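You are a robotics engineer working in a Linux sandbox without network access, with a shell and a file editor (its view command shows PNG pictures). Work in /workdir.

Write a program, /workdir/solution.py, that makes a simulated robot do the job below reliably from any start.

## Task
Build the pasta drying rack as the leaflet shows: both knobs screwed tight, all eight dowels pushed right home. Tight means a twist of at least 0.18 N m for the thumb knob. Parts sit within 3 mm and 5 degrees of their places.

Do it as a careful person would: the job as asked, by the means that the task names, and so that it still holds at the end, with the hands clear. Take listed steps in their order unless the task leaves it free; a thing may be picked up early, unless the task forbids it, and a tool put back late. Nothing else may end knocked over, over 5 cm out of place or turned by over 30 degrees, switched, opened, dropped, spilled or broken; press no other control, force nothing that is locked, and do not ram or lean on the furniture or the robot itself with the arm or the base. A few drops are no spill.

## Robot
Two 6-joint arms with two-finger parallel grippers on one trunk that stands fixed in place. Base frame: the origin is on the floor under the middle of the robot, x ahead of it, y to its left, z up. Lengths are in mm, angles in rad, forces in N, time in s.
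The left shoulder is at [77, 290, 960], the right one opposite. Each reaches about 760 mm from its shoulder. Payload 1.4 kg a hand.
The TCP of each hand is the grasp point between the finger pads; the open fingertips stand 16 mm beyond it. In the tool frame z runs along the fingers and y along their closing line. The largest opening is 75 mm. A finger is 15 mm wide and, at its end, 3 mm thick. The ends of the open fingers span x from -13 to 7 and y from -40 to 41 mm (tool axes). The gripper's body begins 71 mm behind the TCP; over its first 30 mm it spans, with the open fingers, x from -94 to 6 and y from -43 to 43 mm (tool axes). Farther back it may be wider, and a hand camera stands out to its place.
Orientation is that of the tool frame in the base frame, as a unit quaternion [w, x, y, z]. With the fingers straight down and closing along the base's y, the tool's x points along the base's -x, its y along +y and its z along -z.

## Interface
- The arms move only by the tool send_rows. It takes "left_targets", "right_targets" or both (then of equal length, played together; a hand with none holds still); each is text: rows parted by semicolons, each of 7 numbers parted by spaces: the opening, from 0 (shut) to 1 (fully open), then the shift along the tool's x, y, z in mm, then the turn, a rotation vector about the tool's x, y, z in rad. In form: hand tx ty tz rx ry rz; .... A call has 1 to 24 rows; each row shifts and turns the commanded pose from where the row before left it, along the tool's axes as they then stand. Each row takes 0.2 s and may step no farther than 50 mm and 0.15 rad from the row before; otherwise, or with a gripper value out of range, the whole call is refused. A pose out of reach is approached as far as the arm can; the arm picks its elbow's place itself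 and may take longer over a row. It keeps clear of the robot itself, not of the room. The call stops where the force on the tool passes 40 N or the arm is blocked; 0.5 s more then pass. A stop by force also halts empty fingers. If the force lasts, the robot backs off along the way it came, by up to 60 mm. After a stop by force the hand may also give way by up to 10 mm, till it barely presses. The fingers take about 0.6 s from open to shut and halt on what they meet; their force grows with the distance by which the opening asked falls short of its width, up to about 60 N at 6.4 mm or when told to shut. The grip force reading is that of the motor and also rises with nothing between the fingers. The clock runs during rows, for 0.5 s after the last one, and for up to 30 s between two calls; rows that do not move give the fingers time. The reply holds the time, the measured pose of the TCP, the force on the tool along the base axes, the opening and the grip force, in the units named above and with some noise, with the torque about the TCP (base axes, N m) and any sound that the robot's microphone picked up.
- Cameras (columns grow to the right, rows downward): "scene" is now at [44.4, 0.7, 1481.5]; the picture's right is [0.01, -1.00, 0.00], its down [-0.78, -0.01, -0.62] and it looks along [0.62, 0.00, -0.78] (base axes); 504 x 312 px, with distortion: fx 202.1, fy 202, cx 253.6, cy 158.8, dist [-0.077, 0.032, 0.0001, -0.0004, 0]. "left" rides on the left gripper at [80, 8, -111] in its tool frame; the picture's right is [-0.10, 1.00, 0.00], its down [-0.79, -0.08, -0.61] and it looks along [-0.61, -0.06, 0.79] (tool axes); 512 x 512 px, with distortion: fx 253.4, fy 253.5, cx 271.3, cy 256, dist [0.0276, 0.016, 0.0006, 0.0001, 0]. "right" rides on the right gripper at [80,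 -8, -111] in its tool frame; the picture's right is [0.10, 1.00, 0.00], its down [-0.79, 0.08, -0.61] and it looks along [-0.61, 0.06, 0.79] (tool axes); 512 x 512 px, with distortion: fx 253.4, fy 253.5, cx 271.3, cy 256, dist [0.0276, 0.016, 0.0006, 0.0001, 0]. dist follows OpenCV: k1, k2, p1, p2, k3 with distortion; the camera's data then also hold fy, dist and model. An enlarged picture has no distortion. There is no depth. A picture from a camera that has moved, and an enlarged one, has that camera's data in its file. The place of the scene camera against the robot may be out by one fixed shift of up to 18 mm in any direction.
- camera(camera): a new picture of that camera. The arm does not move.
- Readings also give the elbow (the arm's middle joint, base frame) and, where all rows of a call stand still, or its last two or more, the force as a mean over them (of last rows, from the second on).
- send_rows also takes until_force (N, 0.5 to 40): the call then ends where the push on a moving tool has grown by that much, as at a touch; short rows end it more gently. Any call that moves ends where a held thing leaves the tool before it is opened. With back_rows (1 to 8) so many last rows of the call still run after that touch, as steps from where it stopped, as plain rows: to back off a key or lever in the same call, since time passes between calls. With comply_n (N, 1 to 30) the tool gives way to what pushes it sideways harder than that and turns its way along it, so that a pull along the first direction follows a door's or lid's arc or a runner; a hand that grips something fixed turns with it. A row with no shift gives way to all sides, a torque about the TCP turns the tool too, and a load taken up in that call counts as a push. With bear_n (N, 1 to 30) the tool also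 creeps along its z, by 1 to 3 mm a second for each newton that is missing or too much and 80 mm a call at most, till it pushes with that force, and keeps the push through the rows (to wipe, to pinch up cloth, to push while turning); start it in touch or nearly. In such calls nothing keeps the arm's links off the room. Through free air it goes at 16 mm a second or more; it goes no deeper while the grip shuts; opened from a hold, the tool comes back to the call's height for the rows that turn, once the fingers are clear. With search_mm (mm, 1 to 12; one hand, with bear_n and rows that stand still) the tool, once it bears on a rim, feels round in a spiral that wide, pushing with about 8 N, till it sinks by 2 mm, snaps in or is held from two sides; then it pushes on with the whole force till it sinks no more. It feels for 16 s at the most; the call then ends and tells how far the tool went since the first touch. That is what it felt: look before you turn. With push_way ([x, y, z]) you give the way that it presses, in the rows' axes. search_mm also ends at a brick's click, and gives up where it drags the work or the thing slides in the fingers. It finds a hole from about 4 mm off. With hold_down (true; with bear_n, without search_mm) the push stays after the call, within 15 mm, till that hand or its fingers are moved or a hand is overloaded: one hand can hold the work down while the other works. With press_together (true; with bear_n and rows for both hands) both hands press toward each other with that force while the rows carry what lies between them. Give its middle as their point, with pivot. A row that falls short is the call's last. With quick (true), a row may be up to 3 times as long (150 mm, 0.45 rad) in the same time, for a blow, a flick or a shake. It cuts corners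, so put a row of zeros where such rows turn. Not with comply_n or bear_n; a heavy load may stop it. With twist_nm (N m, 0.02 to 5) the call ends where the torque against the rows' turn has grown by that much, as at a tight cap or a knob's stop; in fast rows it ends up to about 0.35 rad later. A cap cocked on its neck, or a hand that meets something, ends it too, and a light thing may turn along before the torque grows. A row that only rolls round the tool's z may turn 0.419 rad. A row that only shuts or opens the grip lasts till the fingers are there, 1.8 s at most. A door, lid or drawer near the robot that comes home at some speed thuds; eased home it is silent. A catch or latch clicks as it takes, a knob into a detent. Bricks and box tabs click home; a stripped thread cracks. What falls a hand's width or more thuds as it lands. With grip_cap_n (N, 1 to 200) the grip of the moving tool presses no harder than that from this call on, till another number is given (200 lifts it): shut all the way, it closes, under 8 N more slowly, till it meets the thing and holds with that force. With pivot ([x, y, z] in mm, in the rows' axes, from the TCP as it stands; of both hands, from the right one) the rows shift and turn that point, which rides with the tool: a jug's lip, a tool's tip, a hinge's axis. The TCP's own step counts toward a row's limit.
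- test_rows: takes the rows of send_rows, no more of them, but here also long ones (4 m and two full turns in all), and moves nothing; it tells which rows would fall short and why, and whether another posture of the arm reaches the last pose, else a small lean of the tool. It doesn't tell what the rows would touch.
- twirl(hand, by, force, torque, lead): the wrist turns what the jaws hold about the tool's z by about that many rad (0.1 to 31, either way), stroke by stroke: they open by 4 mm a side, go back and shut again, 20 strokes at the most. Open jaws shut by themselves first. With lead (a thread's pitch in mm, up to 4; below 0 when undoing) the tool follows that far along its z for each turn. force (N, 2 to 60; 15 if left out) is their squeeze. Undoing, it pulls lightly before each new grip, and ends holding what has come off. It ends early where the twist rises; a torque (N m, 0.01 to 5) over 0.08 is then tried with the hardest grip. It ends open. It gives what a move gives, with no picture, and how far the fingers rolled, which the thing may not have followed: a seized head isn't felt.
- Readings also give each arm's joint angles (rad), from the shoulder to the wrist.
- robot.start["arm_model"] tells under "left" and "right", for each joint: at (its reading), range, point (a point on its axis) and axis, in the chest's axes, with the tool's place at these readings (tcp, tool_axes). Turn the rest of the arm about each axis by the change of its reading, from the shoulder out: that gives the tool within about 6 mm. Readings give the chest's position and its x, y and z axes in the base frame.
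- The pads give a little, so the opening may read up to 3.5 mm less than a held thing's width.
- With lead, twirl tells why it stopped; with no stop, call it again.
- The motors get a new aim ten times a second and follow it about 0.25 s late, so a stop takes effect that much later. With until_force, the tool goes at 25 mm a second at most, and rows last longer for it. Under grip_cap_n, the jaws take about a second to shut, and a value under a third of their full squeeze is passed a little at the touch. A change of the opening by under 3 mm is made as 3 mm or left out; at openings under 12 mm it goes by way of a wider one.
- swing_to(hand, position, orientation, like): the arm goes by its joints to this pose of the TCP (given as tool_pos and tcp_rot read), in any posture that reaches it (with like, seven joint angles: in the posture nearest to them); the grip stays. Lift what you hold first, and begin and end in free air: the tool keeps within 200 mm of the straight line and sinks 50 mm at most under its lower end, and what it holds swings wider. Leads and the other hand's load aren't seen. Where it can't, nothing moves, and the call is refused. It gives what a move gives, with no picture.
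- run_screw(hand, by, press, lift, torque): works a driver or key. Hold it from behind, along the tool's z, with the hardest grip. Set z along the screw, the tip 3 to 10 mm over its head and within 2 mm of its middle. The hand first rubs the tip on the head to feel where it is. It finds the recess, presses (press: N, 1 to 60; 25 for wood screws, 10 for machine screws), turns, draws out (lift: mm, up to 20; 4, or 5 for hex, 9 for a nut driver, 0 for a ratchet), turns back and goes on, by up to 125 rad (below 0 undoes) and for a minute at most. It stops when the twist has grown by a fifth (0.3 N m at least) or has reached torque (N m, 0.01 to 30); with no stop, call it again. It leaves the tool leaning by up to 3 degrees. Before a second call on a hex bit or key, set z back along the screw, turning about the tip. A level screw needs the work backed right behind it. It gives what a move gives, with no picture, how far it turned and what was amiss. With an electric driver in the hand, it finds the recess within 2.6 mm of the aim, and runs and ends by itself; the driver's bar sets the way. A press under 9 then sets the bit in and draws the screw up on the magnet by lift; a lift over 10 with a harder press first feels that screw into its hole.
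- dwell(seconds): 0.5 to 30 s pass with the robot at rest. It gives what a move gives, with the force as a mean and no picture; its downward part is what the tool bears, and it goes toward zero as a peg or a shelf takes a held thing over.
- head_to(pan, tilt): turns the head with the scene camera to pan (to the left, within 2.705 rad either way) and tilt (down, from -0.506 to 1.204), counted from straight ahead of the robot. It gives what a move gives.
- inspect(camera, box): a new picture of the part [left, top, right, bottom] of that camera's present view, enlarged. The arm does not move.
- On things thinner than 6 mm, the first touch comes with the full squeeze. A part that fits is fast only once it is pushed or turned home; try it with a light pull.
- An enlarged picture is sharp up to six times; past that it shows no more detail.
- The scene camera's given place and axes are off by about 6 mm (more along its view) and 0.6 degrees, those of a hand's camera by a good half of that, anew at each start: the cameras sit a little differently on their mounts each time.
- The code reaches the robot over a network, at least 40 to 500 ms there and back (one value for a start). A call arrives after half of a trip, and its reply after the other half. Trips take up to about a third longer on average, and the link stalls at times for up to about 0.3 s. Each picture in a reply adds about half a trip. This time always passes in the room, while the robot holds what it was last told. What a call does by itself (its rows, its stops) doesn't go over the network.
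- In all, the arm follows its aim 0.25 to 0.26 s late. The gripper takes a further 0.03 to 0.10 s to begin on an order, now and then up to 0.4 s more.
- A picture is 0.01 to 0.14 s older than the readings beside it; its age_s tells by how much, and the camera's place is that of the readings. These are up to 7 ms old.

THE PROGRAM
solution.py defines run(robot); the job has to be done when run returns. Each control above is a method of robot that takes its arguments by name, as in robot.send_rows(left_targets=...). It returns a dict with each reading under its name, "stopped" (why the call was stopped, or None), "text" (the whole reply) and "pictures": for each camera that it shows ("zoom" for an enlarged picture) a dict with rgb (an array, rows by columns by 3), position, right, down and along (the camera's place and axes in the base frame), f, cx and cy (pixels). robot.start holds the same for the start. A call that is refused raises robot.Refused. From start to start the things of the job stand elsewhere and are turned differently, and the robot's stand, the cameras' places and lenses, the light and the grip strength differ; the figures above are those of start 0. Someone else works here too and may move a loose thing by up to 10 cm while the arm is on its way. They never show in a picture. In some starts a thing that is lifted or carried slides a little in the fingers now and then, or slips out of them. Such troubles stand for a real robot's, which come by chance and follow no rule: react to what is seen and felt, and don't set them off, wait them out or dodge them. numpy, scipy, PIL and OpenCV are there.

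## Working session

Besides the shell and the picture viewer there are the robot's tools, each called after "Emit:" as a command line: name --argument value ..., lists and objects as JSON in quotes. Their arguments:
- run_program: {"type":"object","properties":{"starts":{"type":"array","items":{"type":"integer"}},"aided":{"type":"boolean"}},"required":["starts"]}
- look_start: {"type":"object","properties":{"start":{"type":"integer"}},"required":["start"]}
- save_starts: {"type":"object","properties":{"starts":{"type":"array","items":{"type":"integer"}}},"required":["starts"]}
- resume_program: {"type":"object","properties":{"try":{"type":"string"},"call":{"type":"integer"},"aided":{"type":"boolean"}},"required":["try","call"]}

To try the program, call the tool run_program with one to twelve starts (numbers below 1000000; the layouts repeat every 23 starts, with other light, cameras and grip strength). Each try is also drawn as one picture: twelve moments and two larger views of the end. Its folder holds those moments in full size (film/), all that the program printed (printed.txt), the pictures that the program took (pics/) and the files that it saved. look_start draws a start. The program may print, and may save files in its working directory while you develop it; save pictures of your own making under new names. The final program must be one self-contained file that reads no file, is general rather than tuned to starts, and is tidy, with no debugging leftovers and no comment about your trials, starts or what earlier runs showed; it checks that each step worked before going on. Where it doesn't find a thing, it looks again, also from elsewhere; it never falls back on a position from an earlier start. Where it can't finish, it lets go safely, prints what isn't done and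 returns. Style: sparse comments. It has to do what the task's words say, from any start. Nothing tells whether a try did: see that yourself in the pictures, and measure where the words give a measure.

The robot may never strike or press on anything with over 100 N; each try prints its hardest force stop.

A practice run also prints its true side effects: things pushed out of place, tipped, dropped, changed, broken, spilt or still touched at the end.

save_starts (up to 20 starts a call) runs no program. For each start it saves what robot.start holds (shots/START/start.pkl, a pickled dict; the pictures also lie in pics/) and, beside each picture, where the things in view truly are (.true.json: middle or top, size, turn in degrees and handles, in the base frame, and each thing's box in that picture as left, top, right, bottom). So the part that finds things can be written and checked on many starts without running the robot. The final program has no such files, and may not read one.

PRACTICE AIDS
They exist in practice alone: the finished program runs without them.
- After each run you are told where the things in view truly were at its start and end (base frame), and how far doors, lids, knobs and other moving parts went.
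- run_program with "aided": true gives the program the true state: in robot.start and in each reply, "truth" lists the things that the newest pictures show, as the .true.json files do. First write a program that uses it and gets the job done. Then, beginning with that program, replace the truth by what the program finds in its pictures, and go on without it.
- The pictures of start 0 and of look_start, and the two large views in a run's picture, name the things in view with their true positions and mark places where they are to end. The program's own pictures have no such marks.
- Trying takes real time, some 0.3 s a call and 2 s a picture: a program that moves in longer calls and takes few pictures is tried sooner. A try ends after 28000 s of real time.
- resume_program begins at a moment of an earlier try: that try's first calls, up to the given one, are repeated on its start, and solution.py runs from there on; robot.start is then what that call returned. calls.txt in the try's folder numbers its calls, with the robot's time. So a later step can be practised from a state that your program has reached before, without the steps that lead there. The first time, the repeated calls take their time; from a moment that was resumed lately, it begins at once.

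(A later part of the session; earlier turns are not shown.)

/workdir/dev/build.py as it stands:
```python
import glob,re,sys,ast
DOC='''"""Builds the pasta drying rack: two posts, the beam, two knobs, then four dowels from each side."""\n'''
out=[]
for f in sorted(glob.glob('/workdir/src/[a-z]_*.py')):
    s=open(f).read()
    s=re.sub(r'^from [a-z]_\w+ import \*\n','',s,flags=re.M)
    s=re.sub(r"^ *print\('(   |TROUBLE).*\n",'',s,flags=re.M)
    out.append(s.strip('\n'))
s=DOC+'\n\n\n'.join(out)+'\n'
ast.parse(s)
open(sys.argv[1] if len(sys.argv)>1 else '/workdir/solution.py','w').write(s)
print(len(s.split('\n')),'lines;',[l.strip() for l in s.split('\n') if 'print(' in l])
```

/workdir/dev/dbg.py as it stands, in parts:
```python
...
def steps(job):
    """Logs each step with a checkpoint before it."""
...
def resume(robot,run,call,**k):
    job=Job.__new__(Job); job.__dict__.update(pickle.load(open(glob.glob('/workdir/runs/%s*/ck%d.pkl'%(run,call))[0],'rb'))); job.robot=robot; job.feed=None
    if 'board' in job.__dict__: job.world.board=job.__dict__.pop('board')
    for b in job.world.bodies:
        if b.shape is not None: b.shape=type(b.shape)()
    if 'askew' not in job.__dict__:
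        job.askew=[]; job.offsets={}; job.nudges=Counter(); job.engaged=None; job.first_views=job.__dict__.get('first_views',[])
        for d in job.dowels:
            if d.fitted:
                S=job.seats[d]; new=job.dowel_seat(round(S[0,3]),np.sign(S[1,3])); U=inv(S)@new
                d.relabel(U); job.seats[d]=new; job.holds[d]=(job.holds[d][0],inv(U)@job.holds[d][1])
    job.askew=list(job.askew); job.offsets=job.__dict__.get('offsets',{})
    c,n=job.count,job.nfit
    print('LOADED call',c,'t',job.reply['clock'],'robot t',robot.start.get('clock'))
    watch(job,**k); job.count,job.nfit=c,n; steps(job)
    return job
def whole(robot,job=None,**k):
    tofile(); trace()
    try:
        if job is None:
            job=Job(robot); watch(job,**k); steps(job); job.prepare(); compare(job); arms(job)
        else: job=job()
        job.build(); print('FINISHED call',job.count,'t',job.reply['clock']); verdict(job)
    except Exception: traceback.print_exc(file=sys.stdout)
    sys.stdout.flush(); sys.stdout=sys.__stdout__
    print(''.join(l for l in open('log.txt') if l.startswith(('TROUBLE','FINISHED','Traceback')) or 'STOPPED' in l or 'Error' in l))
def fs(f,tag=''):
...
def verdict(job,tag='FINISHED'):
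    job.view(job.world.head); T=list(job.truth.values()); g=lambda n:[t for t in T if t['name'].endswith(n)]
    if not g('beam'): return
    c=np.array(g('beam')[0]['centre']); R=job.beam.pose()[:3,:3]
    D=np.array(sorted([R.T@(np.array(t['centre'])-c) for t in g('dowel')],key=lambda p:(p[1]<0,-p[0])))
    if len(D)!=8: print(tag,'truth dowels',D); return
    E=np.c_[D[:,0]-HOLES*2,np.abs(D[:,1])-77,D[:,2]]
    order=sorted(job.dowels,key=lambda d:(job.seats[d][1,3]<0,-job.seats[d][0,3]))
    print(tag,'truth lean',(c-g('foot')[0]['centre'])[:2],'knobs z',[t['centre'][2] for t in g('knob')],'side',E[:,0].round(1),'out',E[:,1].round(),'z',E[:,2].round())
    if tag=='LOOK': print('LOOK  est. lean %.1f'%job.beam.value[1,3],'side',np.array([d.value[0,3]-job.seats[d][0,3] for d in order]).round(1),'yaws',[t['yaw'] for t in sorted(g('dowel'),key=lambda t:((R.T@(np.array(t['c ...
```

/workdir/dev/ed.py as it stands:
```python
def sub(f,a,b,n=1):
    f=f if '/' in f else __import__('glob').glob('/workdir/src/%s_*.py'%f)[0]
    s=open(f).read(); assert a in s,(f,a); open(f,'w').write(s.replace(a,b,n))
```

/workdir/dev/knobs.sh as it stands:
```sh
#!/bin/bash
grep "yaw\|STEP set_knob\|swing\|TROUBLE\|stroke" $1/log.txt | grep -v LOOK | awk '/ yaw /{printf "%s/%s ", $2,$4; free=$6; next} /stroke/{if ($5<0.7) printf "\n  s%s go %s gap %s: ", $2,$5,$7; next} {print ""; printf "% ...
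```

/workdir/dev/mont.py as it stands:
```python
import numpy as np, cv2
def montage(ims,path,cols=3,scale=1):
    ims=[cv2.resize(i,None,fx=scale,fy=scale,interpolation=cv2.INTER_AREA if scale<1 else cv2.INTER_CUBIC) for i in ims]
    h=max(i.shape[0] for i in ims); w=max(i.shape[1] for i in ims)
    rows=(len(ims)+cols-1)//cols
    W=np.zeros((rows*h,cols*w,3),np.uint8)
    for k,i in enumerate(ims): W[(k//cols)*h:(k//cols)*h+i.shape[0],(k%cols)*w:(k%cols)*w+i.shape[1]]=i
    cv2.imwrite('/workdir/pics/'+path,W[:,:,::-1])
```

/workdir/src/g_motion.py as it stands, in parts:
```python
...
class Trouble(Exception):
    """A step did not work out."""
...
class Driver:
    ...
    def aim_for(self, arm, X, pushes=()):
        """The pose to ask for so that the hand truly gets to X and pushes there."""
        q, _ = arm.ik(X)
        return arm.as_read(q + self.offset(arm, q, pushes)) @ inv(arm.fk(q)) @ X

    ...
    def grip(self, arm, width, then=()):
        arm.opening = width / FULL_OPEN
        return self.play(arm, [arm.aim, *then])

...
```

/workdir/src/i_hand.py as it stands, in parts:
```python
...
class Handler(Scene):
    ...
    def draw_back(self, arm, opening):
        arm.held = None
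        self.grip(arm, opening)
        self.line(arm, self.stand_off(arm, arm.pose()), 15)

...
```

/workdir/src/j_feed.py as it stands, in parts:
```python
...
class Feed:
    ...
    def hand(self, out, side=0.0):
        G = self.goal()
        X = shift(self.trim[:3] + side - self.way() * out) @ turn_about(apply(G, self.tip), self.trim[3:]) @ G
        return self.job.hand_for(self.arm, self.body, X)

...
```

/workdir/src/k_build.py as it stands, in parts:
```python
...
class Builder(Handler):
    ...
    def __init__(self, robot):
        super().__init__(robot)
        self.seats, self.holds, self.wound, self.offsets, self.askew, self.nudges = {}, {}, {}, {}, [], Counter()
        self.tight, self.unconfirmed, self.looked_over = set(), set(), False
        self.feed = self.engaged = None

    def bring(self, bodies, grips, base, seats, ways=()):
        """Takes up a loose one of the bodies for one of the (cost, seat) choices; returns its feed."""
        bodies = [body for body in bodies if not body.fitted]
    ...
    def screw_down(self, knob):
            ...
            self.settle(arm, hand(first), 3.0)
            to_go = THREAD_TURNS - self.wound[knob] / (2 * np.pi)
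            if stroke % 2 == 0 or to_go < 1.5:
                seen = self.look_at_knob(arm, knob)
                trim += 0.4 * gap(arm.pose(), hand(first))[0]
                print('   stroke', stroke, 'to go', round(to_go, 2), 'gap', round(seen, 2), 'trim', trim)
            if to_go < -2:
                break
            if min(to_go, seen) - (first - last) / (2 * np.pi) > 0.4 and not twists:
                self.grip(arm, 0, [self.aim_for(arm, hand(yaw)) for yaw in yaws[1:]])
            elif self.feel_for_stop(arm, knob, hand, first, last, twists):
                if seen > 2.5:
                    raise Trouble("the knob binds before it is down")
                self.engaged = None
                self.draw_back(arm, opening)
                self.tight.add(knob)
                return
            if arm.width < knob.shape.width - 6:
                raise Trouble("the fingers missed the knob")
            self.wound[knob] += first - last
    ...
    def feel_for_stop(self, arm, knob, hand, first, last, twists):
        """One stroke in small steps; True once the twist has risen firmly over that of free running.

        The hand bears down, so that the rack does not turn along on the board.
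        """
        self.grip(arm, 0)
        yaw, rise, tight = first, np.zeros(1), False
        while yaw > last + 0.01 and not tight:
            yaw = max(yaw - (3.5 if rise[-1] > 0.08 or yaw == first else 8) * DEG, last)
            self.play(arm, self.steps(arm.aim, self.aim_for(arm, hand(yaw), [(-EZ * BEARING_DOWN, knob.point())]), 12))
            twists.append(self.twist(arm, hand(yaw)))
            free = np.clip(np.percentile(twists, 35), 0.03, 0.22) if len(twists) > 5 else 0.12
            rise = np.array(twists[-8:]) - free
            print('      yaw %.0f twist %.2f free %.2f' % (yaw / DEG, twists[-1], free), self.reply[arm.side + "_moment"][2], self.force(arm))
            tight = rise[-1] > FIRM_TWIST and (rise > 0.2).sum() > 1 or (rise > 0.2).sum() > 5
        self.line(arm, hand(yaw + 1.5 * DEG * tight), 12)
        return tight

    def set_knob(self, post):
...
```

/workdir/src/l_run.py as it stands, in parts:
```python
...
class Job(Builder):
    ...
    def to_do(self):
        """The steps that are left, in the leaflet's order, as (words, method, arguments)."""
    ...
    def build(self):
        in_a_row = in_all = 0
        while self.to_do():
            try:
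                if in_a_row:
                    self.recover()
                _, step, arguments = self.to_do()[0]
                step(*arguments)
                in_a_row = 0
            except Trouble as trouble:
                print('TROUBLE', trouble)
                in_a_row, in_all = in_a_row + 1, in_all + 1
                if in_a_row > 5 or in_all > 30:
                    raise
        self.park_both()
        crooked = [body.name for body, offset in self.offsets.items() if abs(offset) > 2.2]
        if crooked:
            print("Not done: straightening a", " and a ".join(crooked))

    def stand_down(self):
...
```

```bash
cd /workdir; cat > /workdir/solution.py <<'EOF'
import sys; sys.path.insert(0,'/workdir/dev')
from dbg import *
def run(robot):
    todo=Job.to_do
    Job.to_do=lambda self: [s for s in todo(self) if s[0]=='a knob']
    whole(robot,job=lambda: resume(robot,'053_start0',308))
EOF
```

```text
(no output)
```

Emit:
resume_program --try "053_start0" --call 308 --aided true

```text
start 0: the program ran to its end; ended at 890 s after 378 calls; force stops 0; side effects: none; picture: runs/055_start0/film.png
truly, at the start (base frame, mm): pasta rack foot middle [495.0, 1.0, 762.0], turned -88.0 degrees; pasta rack post middle [683.0, -113.0, 864.0], turned -90.0 degrees; pasta rack post middle [683.0, -193.0, 864.0], turned -90.0 degrees; pasta rack beam middle [471.0, 155.0, 767.0], turned 78.0 degrees; drying dowel middle [464.0, 315.0, 766.0], turned -179.0 degrees; drying dowel middle [504.0, 315.0, 766.0], turned -179.0 degrees; drying dowel middle [544.0, 316.0, 766.0], turned -179.0 degrees; drying dowel middle [584.0, 316.0, 766.0], turned -179.0 degrees; drying dowel middle [469.0, -285.0, 766.0], turned -180.0 degrees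; drying dowel middle [509.0, -285.0, 766.0], turned -180.0 degrees; drying dowel middle [549.0, -284.0, 766.0], turned -180.0 degrees; drying dowel middle [589.0, -284.0, 766.0], turned -180.0 degrees; thumb knob middle [621.0, -136.0, 760.0], turned -23.0 degrees; thumb knob middle [432.0, -150.0, 760.0], turned -31.0 degrees; blue work board middle [581.0, 16.0, 754.0], turned -90.0 degrees
truly, at the end (base frame, mm): pasta rack foot middle [491.0, -16.0, 762.0], turned -101.0 degrees; pasta rack post middle [393.0, 3.0, 866.0], turned -103.0 degrees; pasta rack post middle [589.0, -36.0, 866.0], turned -103.0 degrees; pasta rack beam middle [491.0, -18.0, 957.0], turned 79.0 degrees; drying dowel middle [464.0, 315.0, 766.0], turned -179.0 degrees; drying dowel middle [504.0, 315.0, 766.0], turned -179.0 degrees; drying dowel middle [544.0, 315.0, 766.0], turned -179.0 degrees; drying dowel middle [584.0, 316.0, 766.0], turned -179.0 degrees; drying dowel middle [469.0, -285.0, 766.0], turned -180.0 degrees; drying dowel middle [509.0, -285.0, 766.0], turned -180.0 degrees; drying dowel middle [549.0, -284.0, 766.0], turned -180.0 degrees; drying dowel middle [589.0, -284.0, 766.0], turned -180.0 degrees; thumb knob middle [393.0, 2.0, 981.0], turned 173.0 degrees; thumb knob middle [588.0, -37.0, 980.0], turned -160.0 degrees
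FINISHED call 685 t 890.1
Traceback (most recent call last):
KeyError: <d_model.Body object at 0x7f7b1ec11b80>
```

```bash
cd /workdir; d=$(ls -d runs/055*); dev/knobs.sh $d; grep " yaw " $d/log.txt | sed -n '1,3p;30,36p'
```

```text
STEP set_knob [] call 308 t 266 real 0 
   swing left 29.999999999999996 -18.0 -72.0 
  s32 go 0.6 gap 0.8: 
  s33 go 0.45 gap 0.61: -21/0.09 -29/0.08 -37/0.10 -45/0.13 -53/0.09 -61/0.16 -69/0.13 -72/0.09 
  s34 go 0.3 gap 0.42: -21/0.11 -29/0.12 -37/0.13 -45/0.13 -53/0.13 -61/0.13 -69/0.12 -72/0.12 
  s35 go 0.15 gap 0.37: -21/0.07 -29/0.15 -37/0.11 -45/0.16 -53/0.10 -61/0.14 -69/0.14 -72/0.08 
  s36 go 0.0 gap 0.24: -21/0.12 -29/0.13 -37/0.16 -45/0.19 -53/0.25 -57/0.27 -60/0.34 -64/0.36 -67/0.45 
STEP set_knob [] call 515 t 610 real 308 
   swing right 40.0 90.0 -6.0 
  s18 go 0.52 gap 0.45: 86/0.05 78/0.08 70/0.09 63/0.15 55/0.12 47/0.19 43/0.11 35/0.18 27/0.17 19/0.15 11/0.19 3/0.16 -5/0.09 -6/0.12 
  s19 go 0.25 gap 0.13: 86/0.03 78/0.12 70/0.11 63/0.16 55/0.11 47/0.16 39/0.15 31/0.17 23/0.15 15/0.22 11/0.19 3/0.25 -0/0.21 -4/0.26 -6/0.27 
  s20 go -0.02 gap -0.07: 86/0.16 78/0.23 75/0.26 72/0.37 68/0.36 64/0.36 61/0.38 58/0.45 54/0.51 

      yaw -21 twist 0.09 free 0.12 0.08 [ 1.4 -1.6  3.8]
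      yaw -29 twist 0.08 free 0.12 0.07 [ 7.2 -4.4  5. ]
      yaw -37 twist 0.10 free 0.12 0.11 [-1.6  0.   0.9]
      yaw -57 twist 0.27 free 0.12 0.28 [-7.2  2.4  1.7]
      yaw -60 twist 0.34 free 0.12 0.27 [-4.4  0.1  1.1]
      yaw -64 twist 0.36 free 0.12 0.38 [-10.3   1.9   0.8]
      yaw -67 twist 0.45 free 0.12 0.49 [-13.9   1.7  -0.4]
      yaw 86 twist 0.05 free 0.12 0.07 [6.9 1.7 6.2]
      yaw 78 twist 0.08 free 0.12 0.06 [2.6 1.6 5.2]
      yaw 70 twist 0.09 free 0.12 0.06 [1.6 1.2 5.4]
```

```bash
cd /workdir; cat > /tmp/e.py <<'EOF'
from ed import sub
sub('k','self.tight, self.unconfirmed, self.looked_over = set(), set(), False','self.tight, self.unconfirmed, self.looked_over = {}, set(), False')
sub('k','''            if min(to_go, seen) - (first - last) / (2 * np.pi) > 0.4 and not twists:
                self.grip(arm, 0, [self.aim_for(arm, hand(yaw)) for yaw in yaws[1:]])
            elif self.feel_for_stop(arm, knob, hand, first, last, twists):
''','''            if min(to_go, seen) - (first - last) / (2 * np.pi) > 0.4 and not twists:
                self.grip(arm, 0, [self.aim_for(arm, hand(yaw)) for yaw in yaws[1:]])
            elif twist := self.feel_for_stop(arm, knob, hand, first, last, twists):
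''')
sub('k','''                self.engaged = None
                self.draw_back(arm, opening)
                self.tight.add(knob)
''','''                self.engaged, self.tight[knob] = None, twist
                self.draw_back(arm, opening)
''')
sub('k','One stroke in small steps; True once the twist has risen firmly over that of free running.','One stroke in small steps. Returns the twist once it has risen firmly over that of free running, else 0.')
sub('k','        return tight\n','        return rise.max() * tight\n')
sub('l','''                _, step, arguments = self.to_do()[0]
''','''                if not self.foot.known:
                    raise Trouble("the foot was not found")
                _, step, arguments = self.to_do()[0]
''')
sub('l','''        crooked = [body.name for body, offset in self.offsets.items() if abs(offset) > 2.2]
        if crooked:
            print("Not done: straightening a", " and a ".join(crooked))
''','''
    def report(self):
        crooked = [body.name for body, offset in self.offsets.items() if abs(offset) > 2.2]
        print("The rack is built; the knobs took", " and ".join(f"{twist:.2f}" for twist in self.tight.values()), "N m.")
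        if crooked:
            print("Not done: straightening a", " and a ".join(crooked))
''')
sub('l','''        job.build()
''','''        job.build()
        job.report()
''')
sub('/workdir/dev/dbg.py',"job.build(); print(","job.build(); job.report(); print(")
sub('/workdir/dev/dbg.py',"l.startswith(('TROUBLE',","l.startswith(('TROUBLE','The rack','Not done',")
sub('/workdir/dev/dbg.py',"    job.askew=list(job.askew);","    if isinstance(job.tight,set): job.tight={k:0 for k in job.tight}\n    job.askew=list(job.askew);")
sub('/workdir/dev/dbg.py',"    if not g('beam'): return\n","    if not g('beam') or not all(d.fitted for d in job.dowels): return\n")
EOF
cd dev; python3 - < /tmp/e.py && echo ok; python3 build.py; python3 -c "
import sys; sys.path.insert(0,'/workdir'); import solution; print('imports')"; python3 -m pyflakes /workdir/solution.py 2>&1 | head
```

```text
ok
2591 lines; ['print("The rack is built; the knobs took", " and ".join(f"{twist:.2f}" for twist in self.tight.values()), "N m.")', 'print("Not done: straightening a", " and a ".join(crooked))', 'print("While standing down:", trouble)', 'print(f"Stopped because {trouble}. Not done: {\', \'.join(left) or \'moving the hands clear\'}.")']
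imports
python3.13: No module named pyflakes
```

Emit:
run_program --starts '[117,120,127,104]'

```text
start 117: the program ran to its end; ended at 1487 s after 1305 calls; force stops 0; side effects: none; picture: runs/056_start117/film.png
truly, at the start (base frame, mm): pasta rack foot middle [517.0, 82.0, 762.0], turned -89.0 degrees; pasta rack post middle [599.0, -47.0, 864.0], turned -89.0 degrees; pasta rack post middle [600.0, -127.0, 864.0], turned -89.0 degrees; pasta rack beam middle [475.0, 221.0, 767.0], turned 103.0 degrees; drying dowel middle [377.0, 380.0, 766.0], turned -179.0 degrees; drying dowel middle [417.0, 380.0, 766.0], turned -179.0 degrees; drying dowel middle [457.0, 381.0, 766.0], turned -179.0 degrees; drying dowel middle [497.0, 382.0, 766.0], turned -179.0 degrees; drying dowel middle [387.0, -220.0, 766.0], turned -179.0 degrees; drying dowel middle [427.0, -220.0, 766.0], turned -179.0 degrees; drying dowel middle [467.0, -219.0, 766.0], turned -179.0 degrees; drying dowel middle [507.0, -218.0, 766.0], turned -179.0 degrees; thumb knob middle [531.0, -36.0, 760.0], turned -146.0 degrees; thumb knob middle [349.0, -90.0, 760.0], turned -6.0 degrees; blue work board middle [497.0, 82.0, 754.0], turned -89.0 degrees; yellow t-shirt middle [610.0, -497.0, 772.0], its own corners (two of the hem, then the upper outer ends) [[615.0, -576.0, 741.0], [606.0, -504.0, 741.0], [709.0, -448.0, 741.0], [534.0, -552.0, 741.0]], the middle of its top edge [633.0, -413.0, 745.0], 20% lying open
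truly, at the end (base frame, mm): pasta rack foot middle [451.0, 72.0, 762.0], turned -89.0 degrees; pasta rack post middle [550.0, 74.0, 866.0], turned -90.0 degrees; pasta rack post middle [351.0, 71.0, 866.0], turned -91.0 degrees; pasta rack beam middle [451.0, 72.0, 957.0], turned 91.0 degrees; drying dowel middle [512.0, 150.0, 955.0], turned 179.0 degrees; drying dowel middle [472.0, 149.0, 955.0], turned 175.0 degrees; drying dowel middle [428.0, 149.0, 955.0], turned 176.0 degrees; drying dowel middle [386.0, 148.0, 955.0], turned 176.0 degrees; drying dowel middle [515.0, -5.0, 955.0], turned 6.0 degrees; drying dowel middle [473.0, -6.0, 955.0], turned 7.0 degrees; drying dowel middle [431.0, -6.0, 955.0], turned 63.0 degrees; drying dowel middle [389.0, -7.0, 955.0], turned 13.0 degrees; thumb knob middle [351.0, 71.0, 980.0], turned 101.0 degrees; thumb knob middle [550.0, 74.0, 980.0], turned -162.0 degrees; yellow t-shirt middle [610.0, -497.0, 772.0], its own corners (two of the hem, then the upper outer ends) [[615.0, -576.0, 741.0], [606.0, -504.0, 741.0], [709.0, -448.0, 741.0], [534.0, -552.0, 741.0]], the middle of its top edge [633.0, -413.0, 745.0], 20% lying open
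The rack is built; the knobs took 0.35 and 0.38 N m.

start 120: the program ran to its end; ended at 1924 s after 1585 calls; force stops 0; side effects: none; picture: runs/056_start120/film.png
truly, at the start (base frame, mm): pasta rack foot middle [458.0, 6.0, 762.0], turned -90.0 degrees; pasta rack post middle [537.0, -125.0, 864.0], turned -90.0 degrees; pasta rack post middle [536.0, -205.0, 864.0], turned -90.0 degrees; pasta rack beam middle [328.0, 109.0, 767.0], turned 91.0 degrees; drying dowel middle [326.0, 307.0, 766.0], turned 180.0 degrees; drying dowel middle [366.0, 307.0, 766.0], turned 180.0 degrees; drying dowel middle [406.0, 306.0, 766.0], turned 180.0 degrees; drying dowel middle [446.0, 306.0, 766.0], turned 180.0 degrees; drying dowel middle [321.0, -293.0, 766.0], turned 180.0 degrees; drying dowel middle [361.0, -293.0, 766.0], turned 180.0 degrees; drying dowel middle [401.0, -294.0, 766.0], turned 180.0 degrees; drying dowel middle [441.0, -294.0, 766.0], turned 180.0 degrees; thumb knob middle [485.0, -128.0, 760.0], turned -44.0 degrees; thumb knob middle [351.0, -100.0, 760.0], turned -19.0 degrees; blue work board middle [438.0, 6.0, 754.0], turned -90.0 degrees
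truly, at the end (base frame, mm): pasta rack foot middle [419.0, -4.0, 762.0], turned -91.0 degrees; pasta rack post middle [320.0, -2.0, 866.0], turned -2.0 degrees; pasta rack post middle [519.0, -6.0, 866.0], turned -92.0 degrees; pasta rack beam middle [419.0, -4.0, 957.0], turned 89.0 degrees; drying dowel middle [484.0, 72.0, 954.0], turned 174.0 degrees; drying dowel middle [442.0, 73.0, 955.0], turned 173.0 degrees; drying dowel middle [399.0, 74.0, 955.0], turned 175.0 degrees; drying dowel middle [358.0, 74.0, 954.0], turned 90.0 degrees; drying dowel middle [481.0, -83.0, 955.0], turned 56.0 degrees; drying dowel middle [439.0, -82.0, 955.0], turned 87.0 degrees; drying dowel middle [397.0, -81.0, 955.0], turned 4.0 degrees; drying dowel middle [356.0, -80.0, 955.0], turned 11.0 degrees; thumb knob middle [320.0, -2.0, 980.0], turned -147.0 degrees; thumb knob middle [519.0, -6.0, 980.0], turned 155.0 degrees; yellow t-shirt middle [560.0, -547.0, 772.0], its own corners (two of the hem, then the upper outer ends) [[565.0, -626.0, 741.0], [556.0, -554.0, 741.0], [659.0, -498.0, 741.0], [484.0, -602.0, 741.0]], the middle of its top edge [583.0, -463.0, 745.0], 20% lying open; checked towel middle [575.0, 570.0, 764.0], its own corners [[472.0, 656.0, 745.0], [549.0, 576.0, 741.0], [693.0, 578.0, 741.0], [609.0, 462.0, 742.0]], 16% lying open
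The rack is built; the knobs took 0.35 and 0.34 N m.

start 127: the program ran to its end; ended at 1405 s after 1336 calls; force stops 0; side effects: none; picture: runs/056_start127/film.png
truly, at the start (base frame, mm): pasta rack foot middle [457.0, 21.0, 762.0], turned -91.0 degrees; pasta rack post middle [535.0, -111.0, 864.0], turned -91.0 degrees; pasta rack post middle [533.0, -191.0, 864.0], turned -91.0 degrees; pasta rack beam middle [471.0, 144.0, 767.0], turned -83.0 degrees; drying dowel middle [328.0, 323.0, 766.0], turned 179.0 degrees; drying dowel middle [368.0, 322.0, 766.0], turned 179.0 degrees; drying dowel middle [408.0, 322.0, 766.0], turned 179.0 degrees; drying dowel middle [448.0, 321.0, 766.0], turned 179.0 degrees; drying dowel middle [316.0, -277.0, 766.0], turned 179.0 degrees; drying dowel middle [356.0, -278.0, 766.0], turned 179.0 degrees; drying dowel middle [396.0, -278.0, 766.0], turned 179.0 degrees; drying dowel middle [436.0, -279.0, 766.0], turned 179.0 degrees; thumb knob middle [460.0, -145.0, 760.0], turned -4.0 degrees; thumb knob middle [352.0, -130.0, 760.0], turned -178.0 degrees; blue work board middle [437.0, 21.0, 754.0], turned -91.0 degrees
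truly, at the end (base frame, mm): pasta rack foot middle [410.0, 12.0, 762.0], turned -91.0 degrees; pasta rack post middle [310.0, 13.0, 866.0], turned -3.0 degrees; pasta rack post middle [510.0, 11.0, 866.0], turned -92.0 degrees; pasta rack beam middle [410.0, 12.0, 957.0], turned -90.0 degrees; drying dowel middle [474.0, 89.0, 954.0], turned 174.0 degrees; drying dowel middle [431.0, 89.0, 955.0], turned 175.0 degrees; drying dowel middle [389.0, 89.0, 954.0], turned 175.0 degrees; drying dowel middle [347.0, 89.0, 955.0], turned 175.0 degrees; drying dowel middle [472.0, -66.0, 955.0], turned 60.0 degrees; drying dowel middle [430.0, -66.0, 955.0], turned 51.0 degrees; drying dowel middle [389.0, -65.0, 955.0], turned 92.0 degrees; drying dowel middle [347.0, -65.0, 955.0], turned 21.0 degrees; thumb knob middle [310.0, 13.0, 980.0], turned -95.0 degrees; thumb knob middle [510.0, 11.0, 980.0], turned -7.0 degrees; yellow t-shirt middle [560.0, -547.0, 772.0], its own corners (two of the hem, then the upper outer ends) [[565.0, -626.0, 741.0], [556.0, -554.0, 741.0], [659.0, -498.0, 741.0], [484.0, -602.0, 741.0]], the middle of its top edge [583.0, -463.0, 745.0], 20% lying open; checked towel middle [575.0, 570.0, 764.0], its own corners [[472.0, 656.0, 745.0], [549.0, 576.0, 741.0], [693.0, 578.0, 741.0], [609.0, 462.0, 742.0]], 16% lying open
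The rack is built; the knobs took 0.39 and 0.37 N m.

start 104: the program ran to its end; ended at 1608 s after 1467 calls; force stops 0; side effects: none; picture: runs/056_start104/film.png
truly, at the start (base frame, mm): pasta rack foot middle [457.0, 21.0, 762.0], turned -91.0 degrees; pasta rack post middle [535.0, -111.0, 864.0], turned -91.0 degrees; pasta rack post middle [533.0, -191.0, 864.0], turned -91.0 degrees; pasta rack beam middle [471.0, 144.0, 767.0], turned -83.0 degrees; drying dowel middle [328.0, 323.0, 766.0], turned 179.0 degrees; drying dowel middle [368.0, 322.0, 766.0], turned 179.0 degrees; drying dowel middle [408.0, 322.0, 766.0], turned 179.0 degrees; drying dowel middle [448.0, 321.0, 766.0], turned 179.0 degrees; drying dowel middle [317.0, -277.0, 766.0], turned 179.0 degrees; drying dowel middle [357.0, -277.0, 766.0], turned 179.0 degrees; drying dowel middle [397.0, -278.0, 766.0], turned 179.0 degrees; drying dowel middle [437.0, -279.0, 766.0], turned 179.0 degrees; thumb knob middle [460.0, -144.0, 760.0], turned -4.0 degrees; thumb knob middle [352.0, -130.0, 760.0], turned -178.0 degrees; blue work board middle [437.0, 21.0, 754.0], turned -91.0 degrees
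truly, at the end (base frame, mm): pasta rack foot middle [419.0, 10.0, 762.0], turned -91.0 degrees; pasta rack post middle [319.0, 12.0, 866.0], turned -3.0 degrees; pasta rack post middle [519.0, 7.0, 866.0], turned -93.0 degrees; pasta rack beam middle [419.0, 10.0, 957.0], turned -91.0 degrees; drying dowel middle [484.0, 86.0, 954.0], turned 176.0 degrees; drying dowel middle [441.0, 87.0, 954.0], turned 174.0 degrees; drying dowel middle [399.0, 88.0, 955.0], turned 173.0 degrees; drying dowel middle [356.0, 89.0, 955.0], turned 174.0 degrees; drying dowel middle [479.0, -69.0, 955.0], turned 3.0 degrees; drying dowel middle [438.0, -68.0, 955.0], turned 91.0 degrees; drying dowel middle [395.0, -67.0, 955.0], turned 91.0 degrees; drying dowel middle [354.0, -66.0, 955.0], turned 91.0 degrees; thumb knob middle [319.0, 12.0, 980.0], turned -92.0 degrees; thumb knob middle [519.0, 7.0, 980.0], turned -6.0 degrees; yellow t-shirt middle [561.0, -547.0, 772.0], its own corners (two of the hem, then the upper outer ends) [[565.0, -626.0, 741.0], [557.0, -554.0, 741.0], [659.0, -498.0, 741.0], [484.0, -602.0, 741.0]], the middle of its top edge [583.0, -463.0, 745.0], 20% lying open; checked towel middle [574.0, 571.0, 764.0], its own corners [[472.0, 657.0, 745.0], [549.0, 577.0, 741.0], [692.0, 579.0, 741.0], [608.0, 462.0, 742.0]], 16% lying open
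The rack is built; the knobs took 0.35 and 0.34 N m.
```

```bash
cd /workdir; ls; wc -l src/*.py solution.py
```

```text
bak
ck
dev
pics
runs
shots
solution.py
src
start0
tab.py
   142 src/a_geometry.py
   263 src/b_shapes.py
   102 src/c_picture.py
   323 src/d_model.py
   199 src/e_fit.py
   121 src/f_find.py
   262 src/g_motion.py
   253 src/h_scene.py
   288 src/i_hand.py
   193 src/j_feed.py
   377 src/k_build.py
    83 src/l_run.py
  2590 solution.py
  5196 total
```

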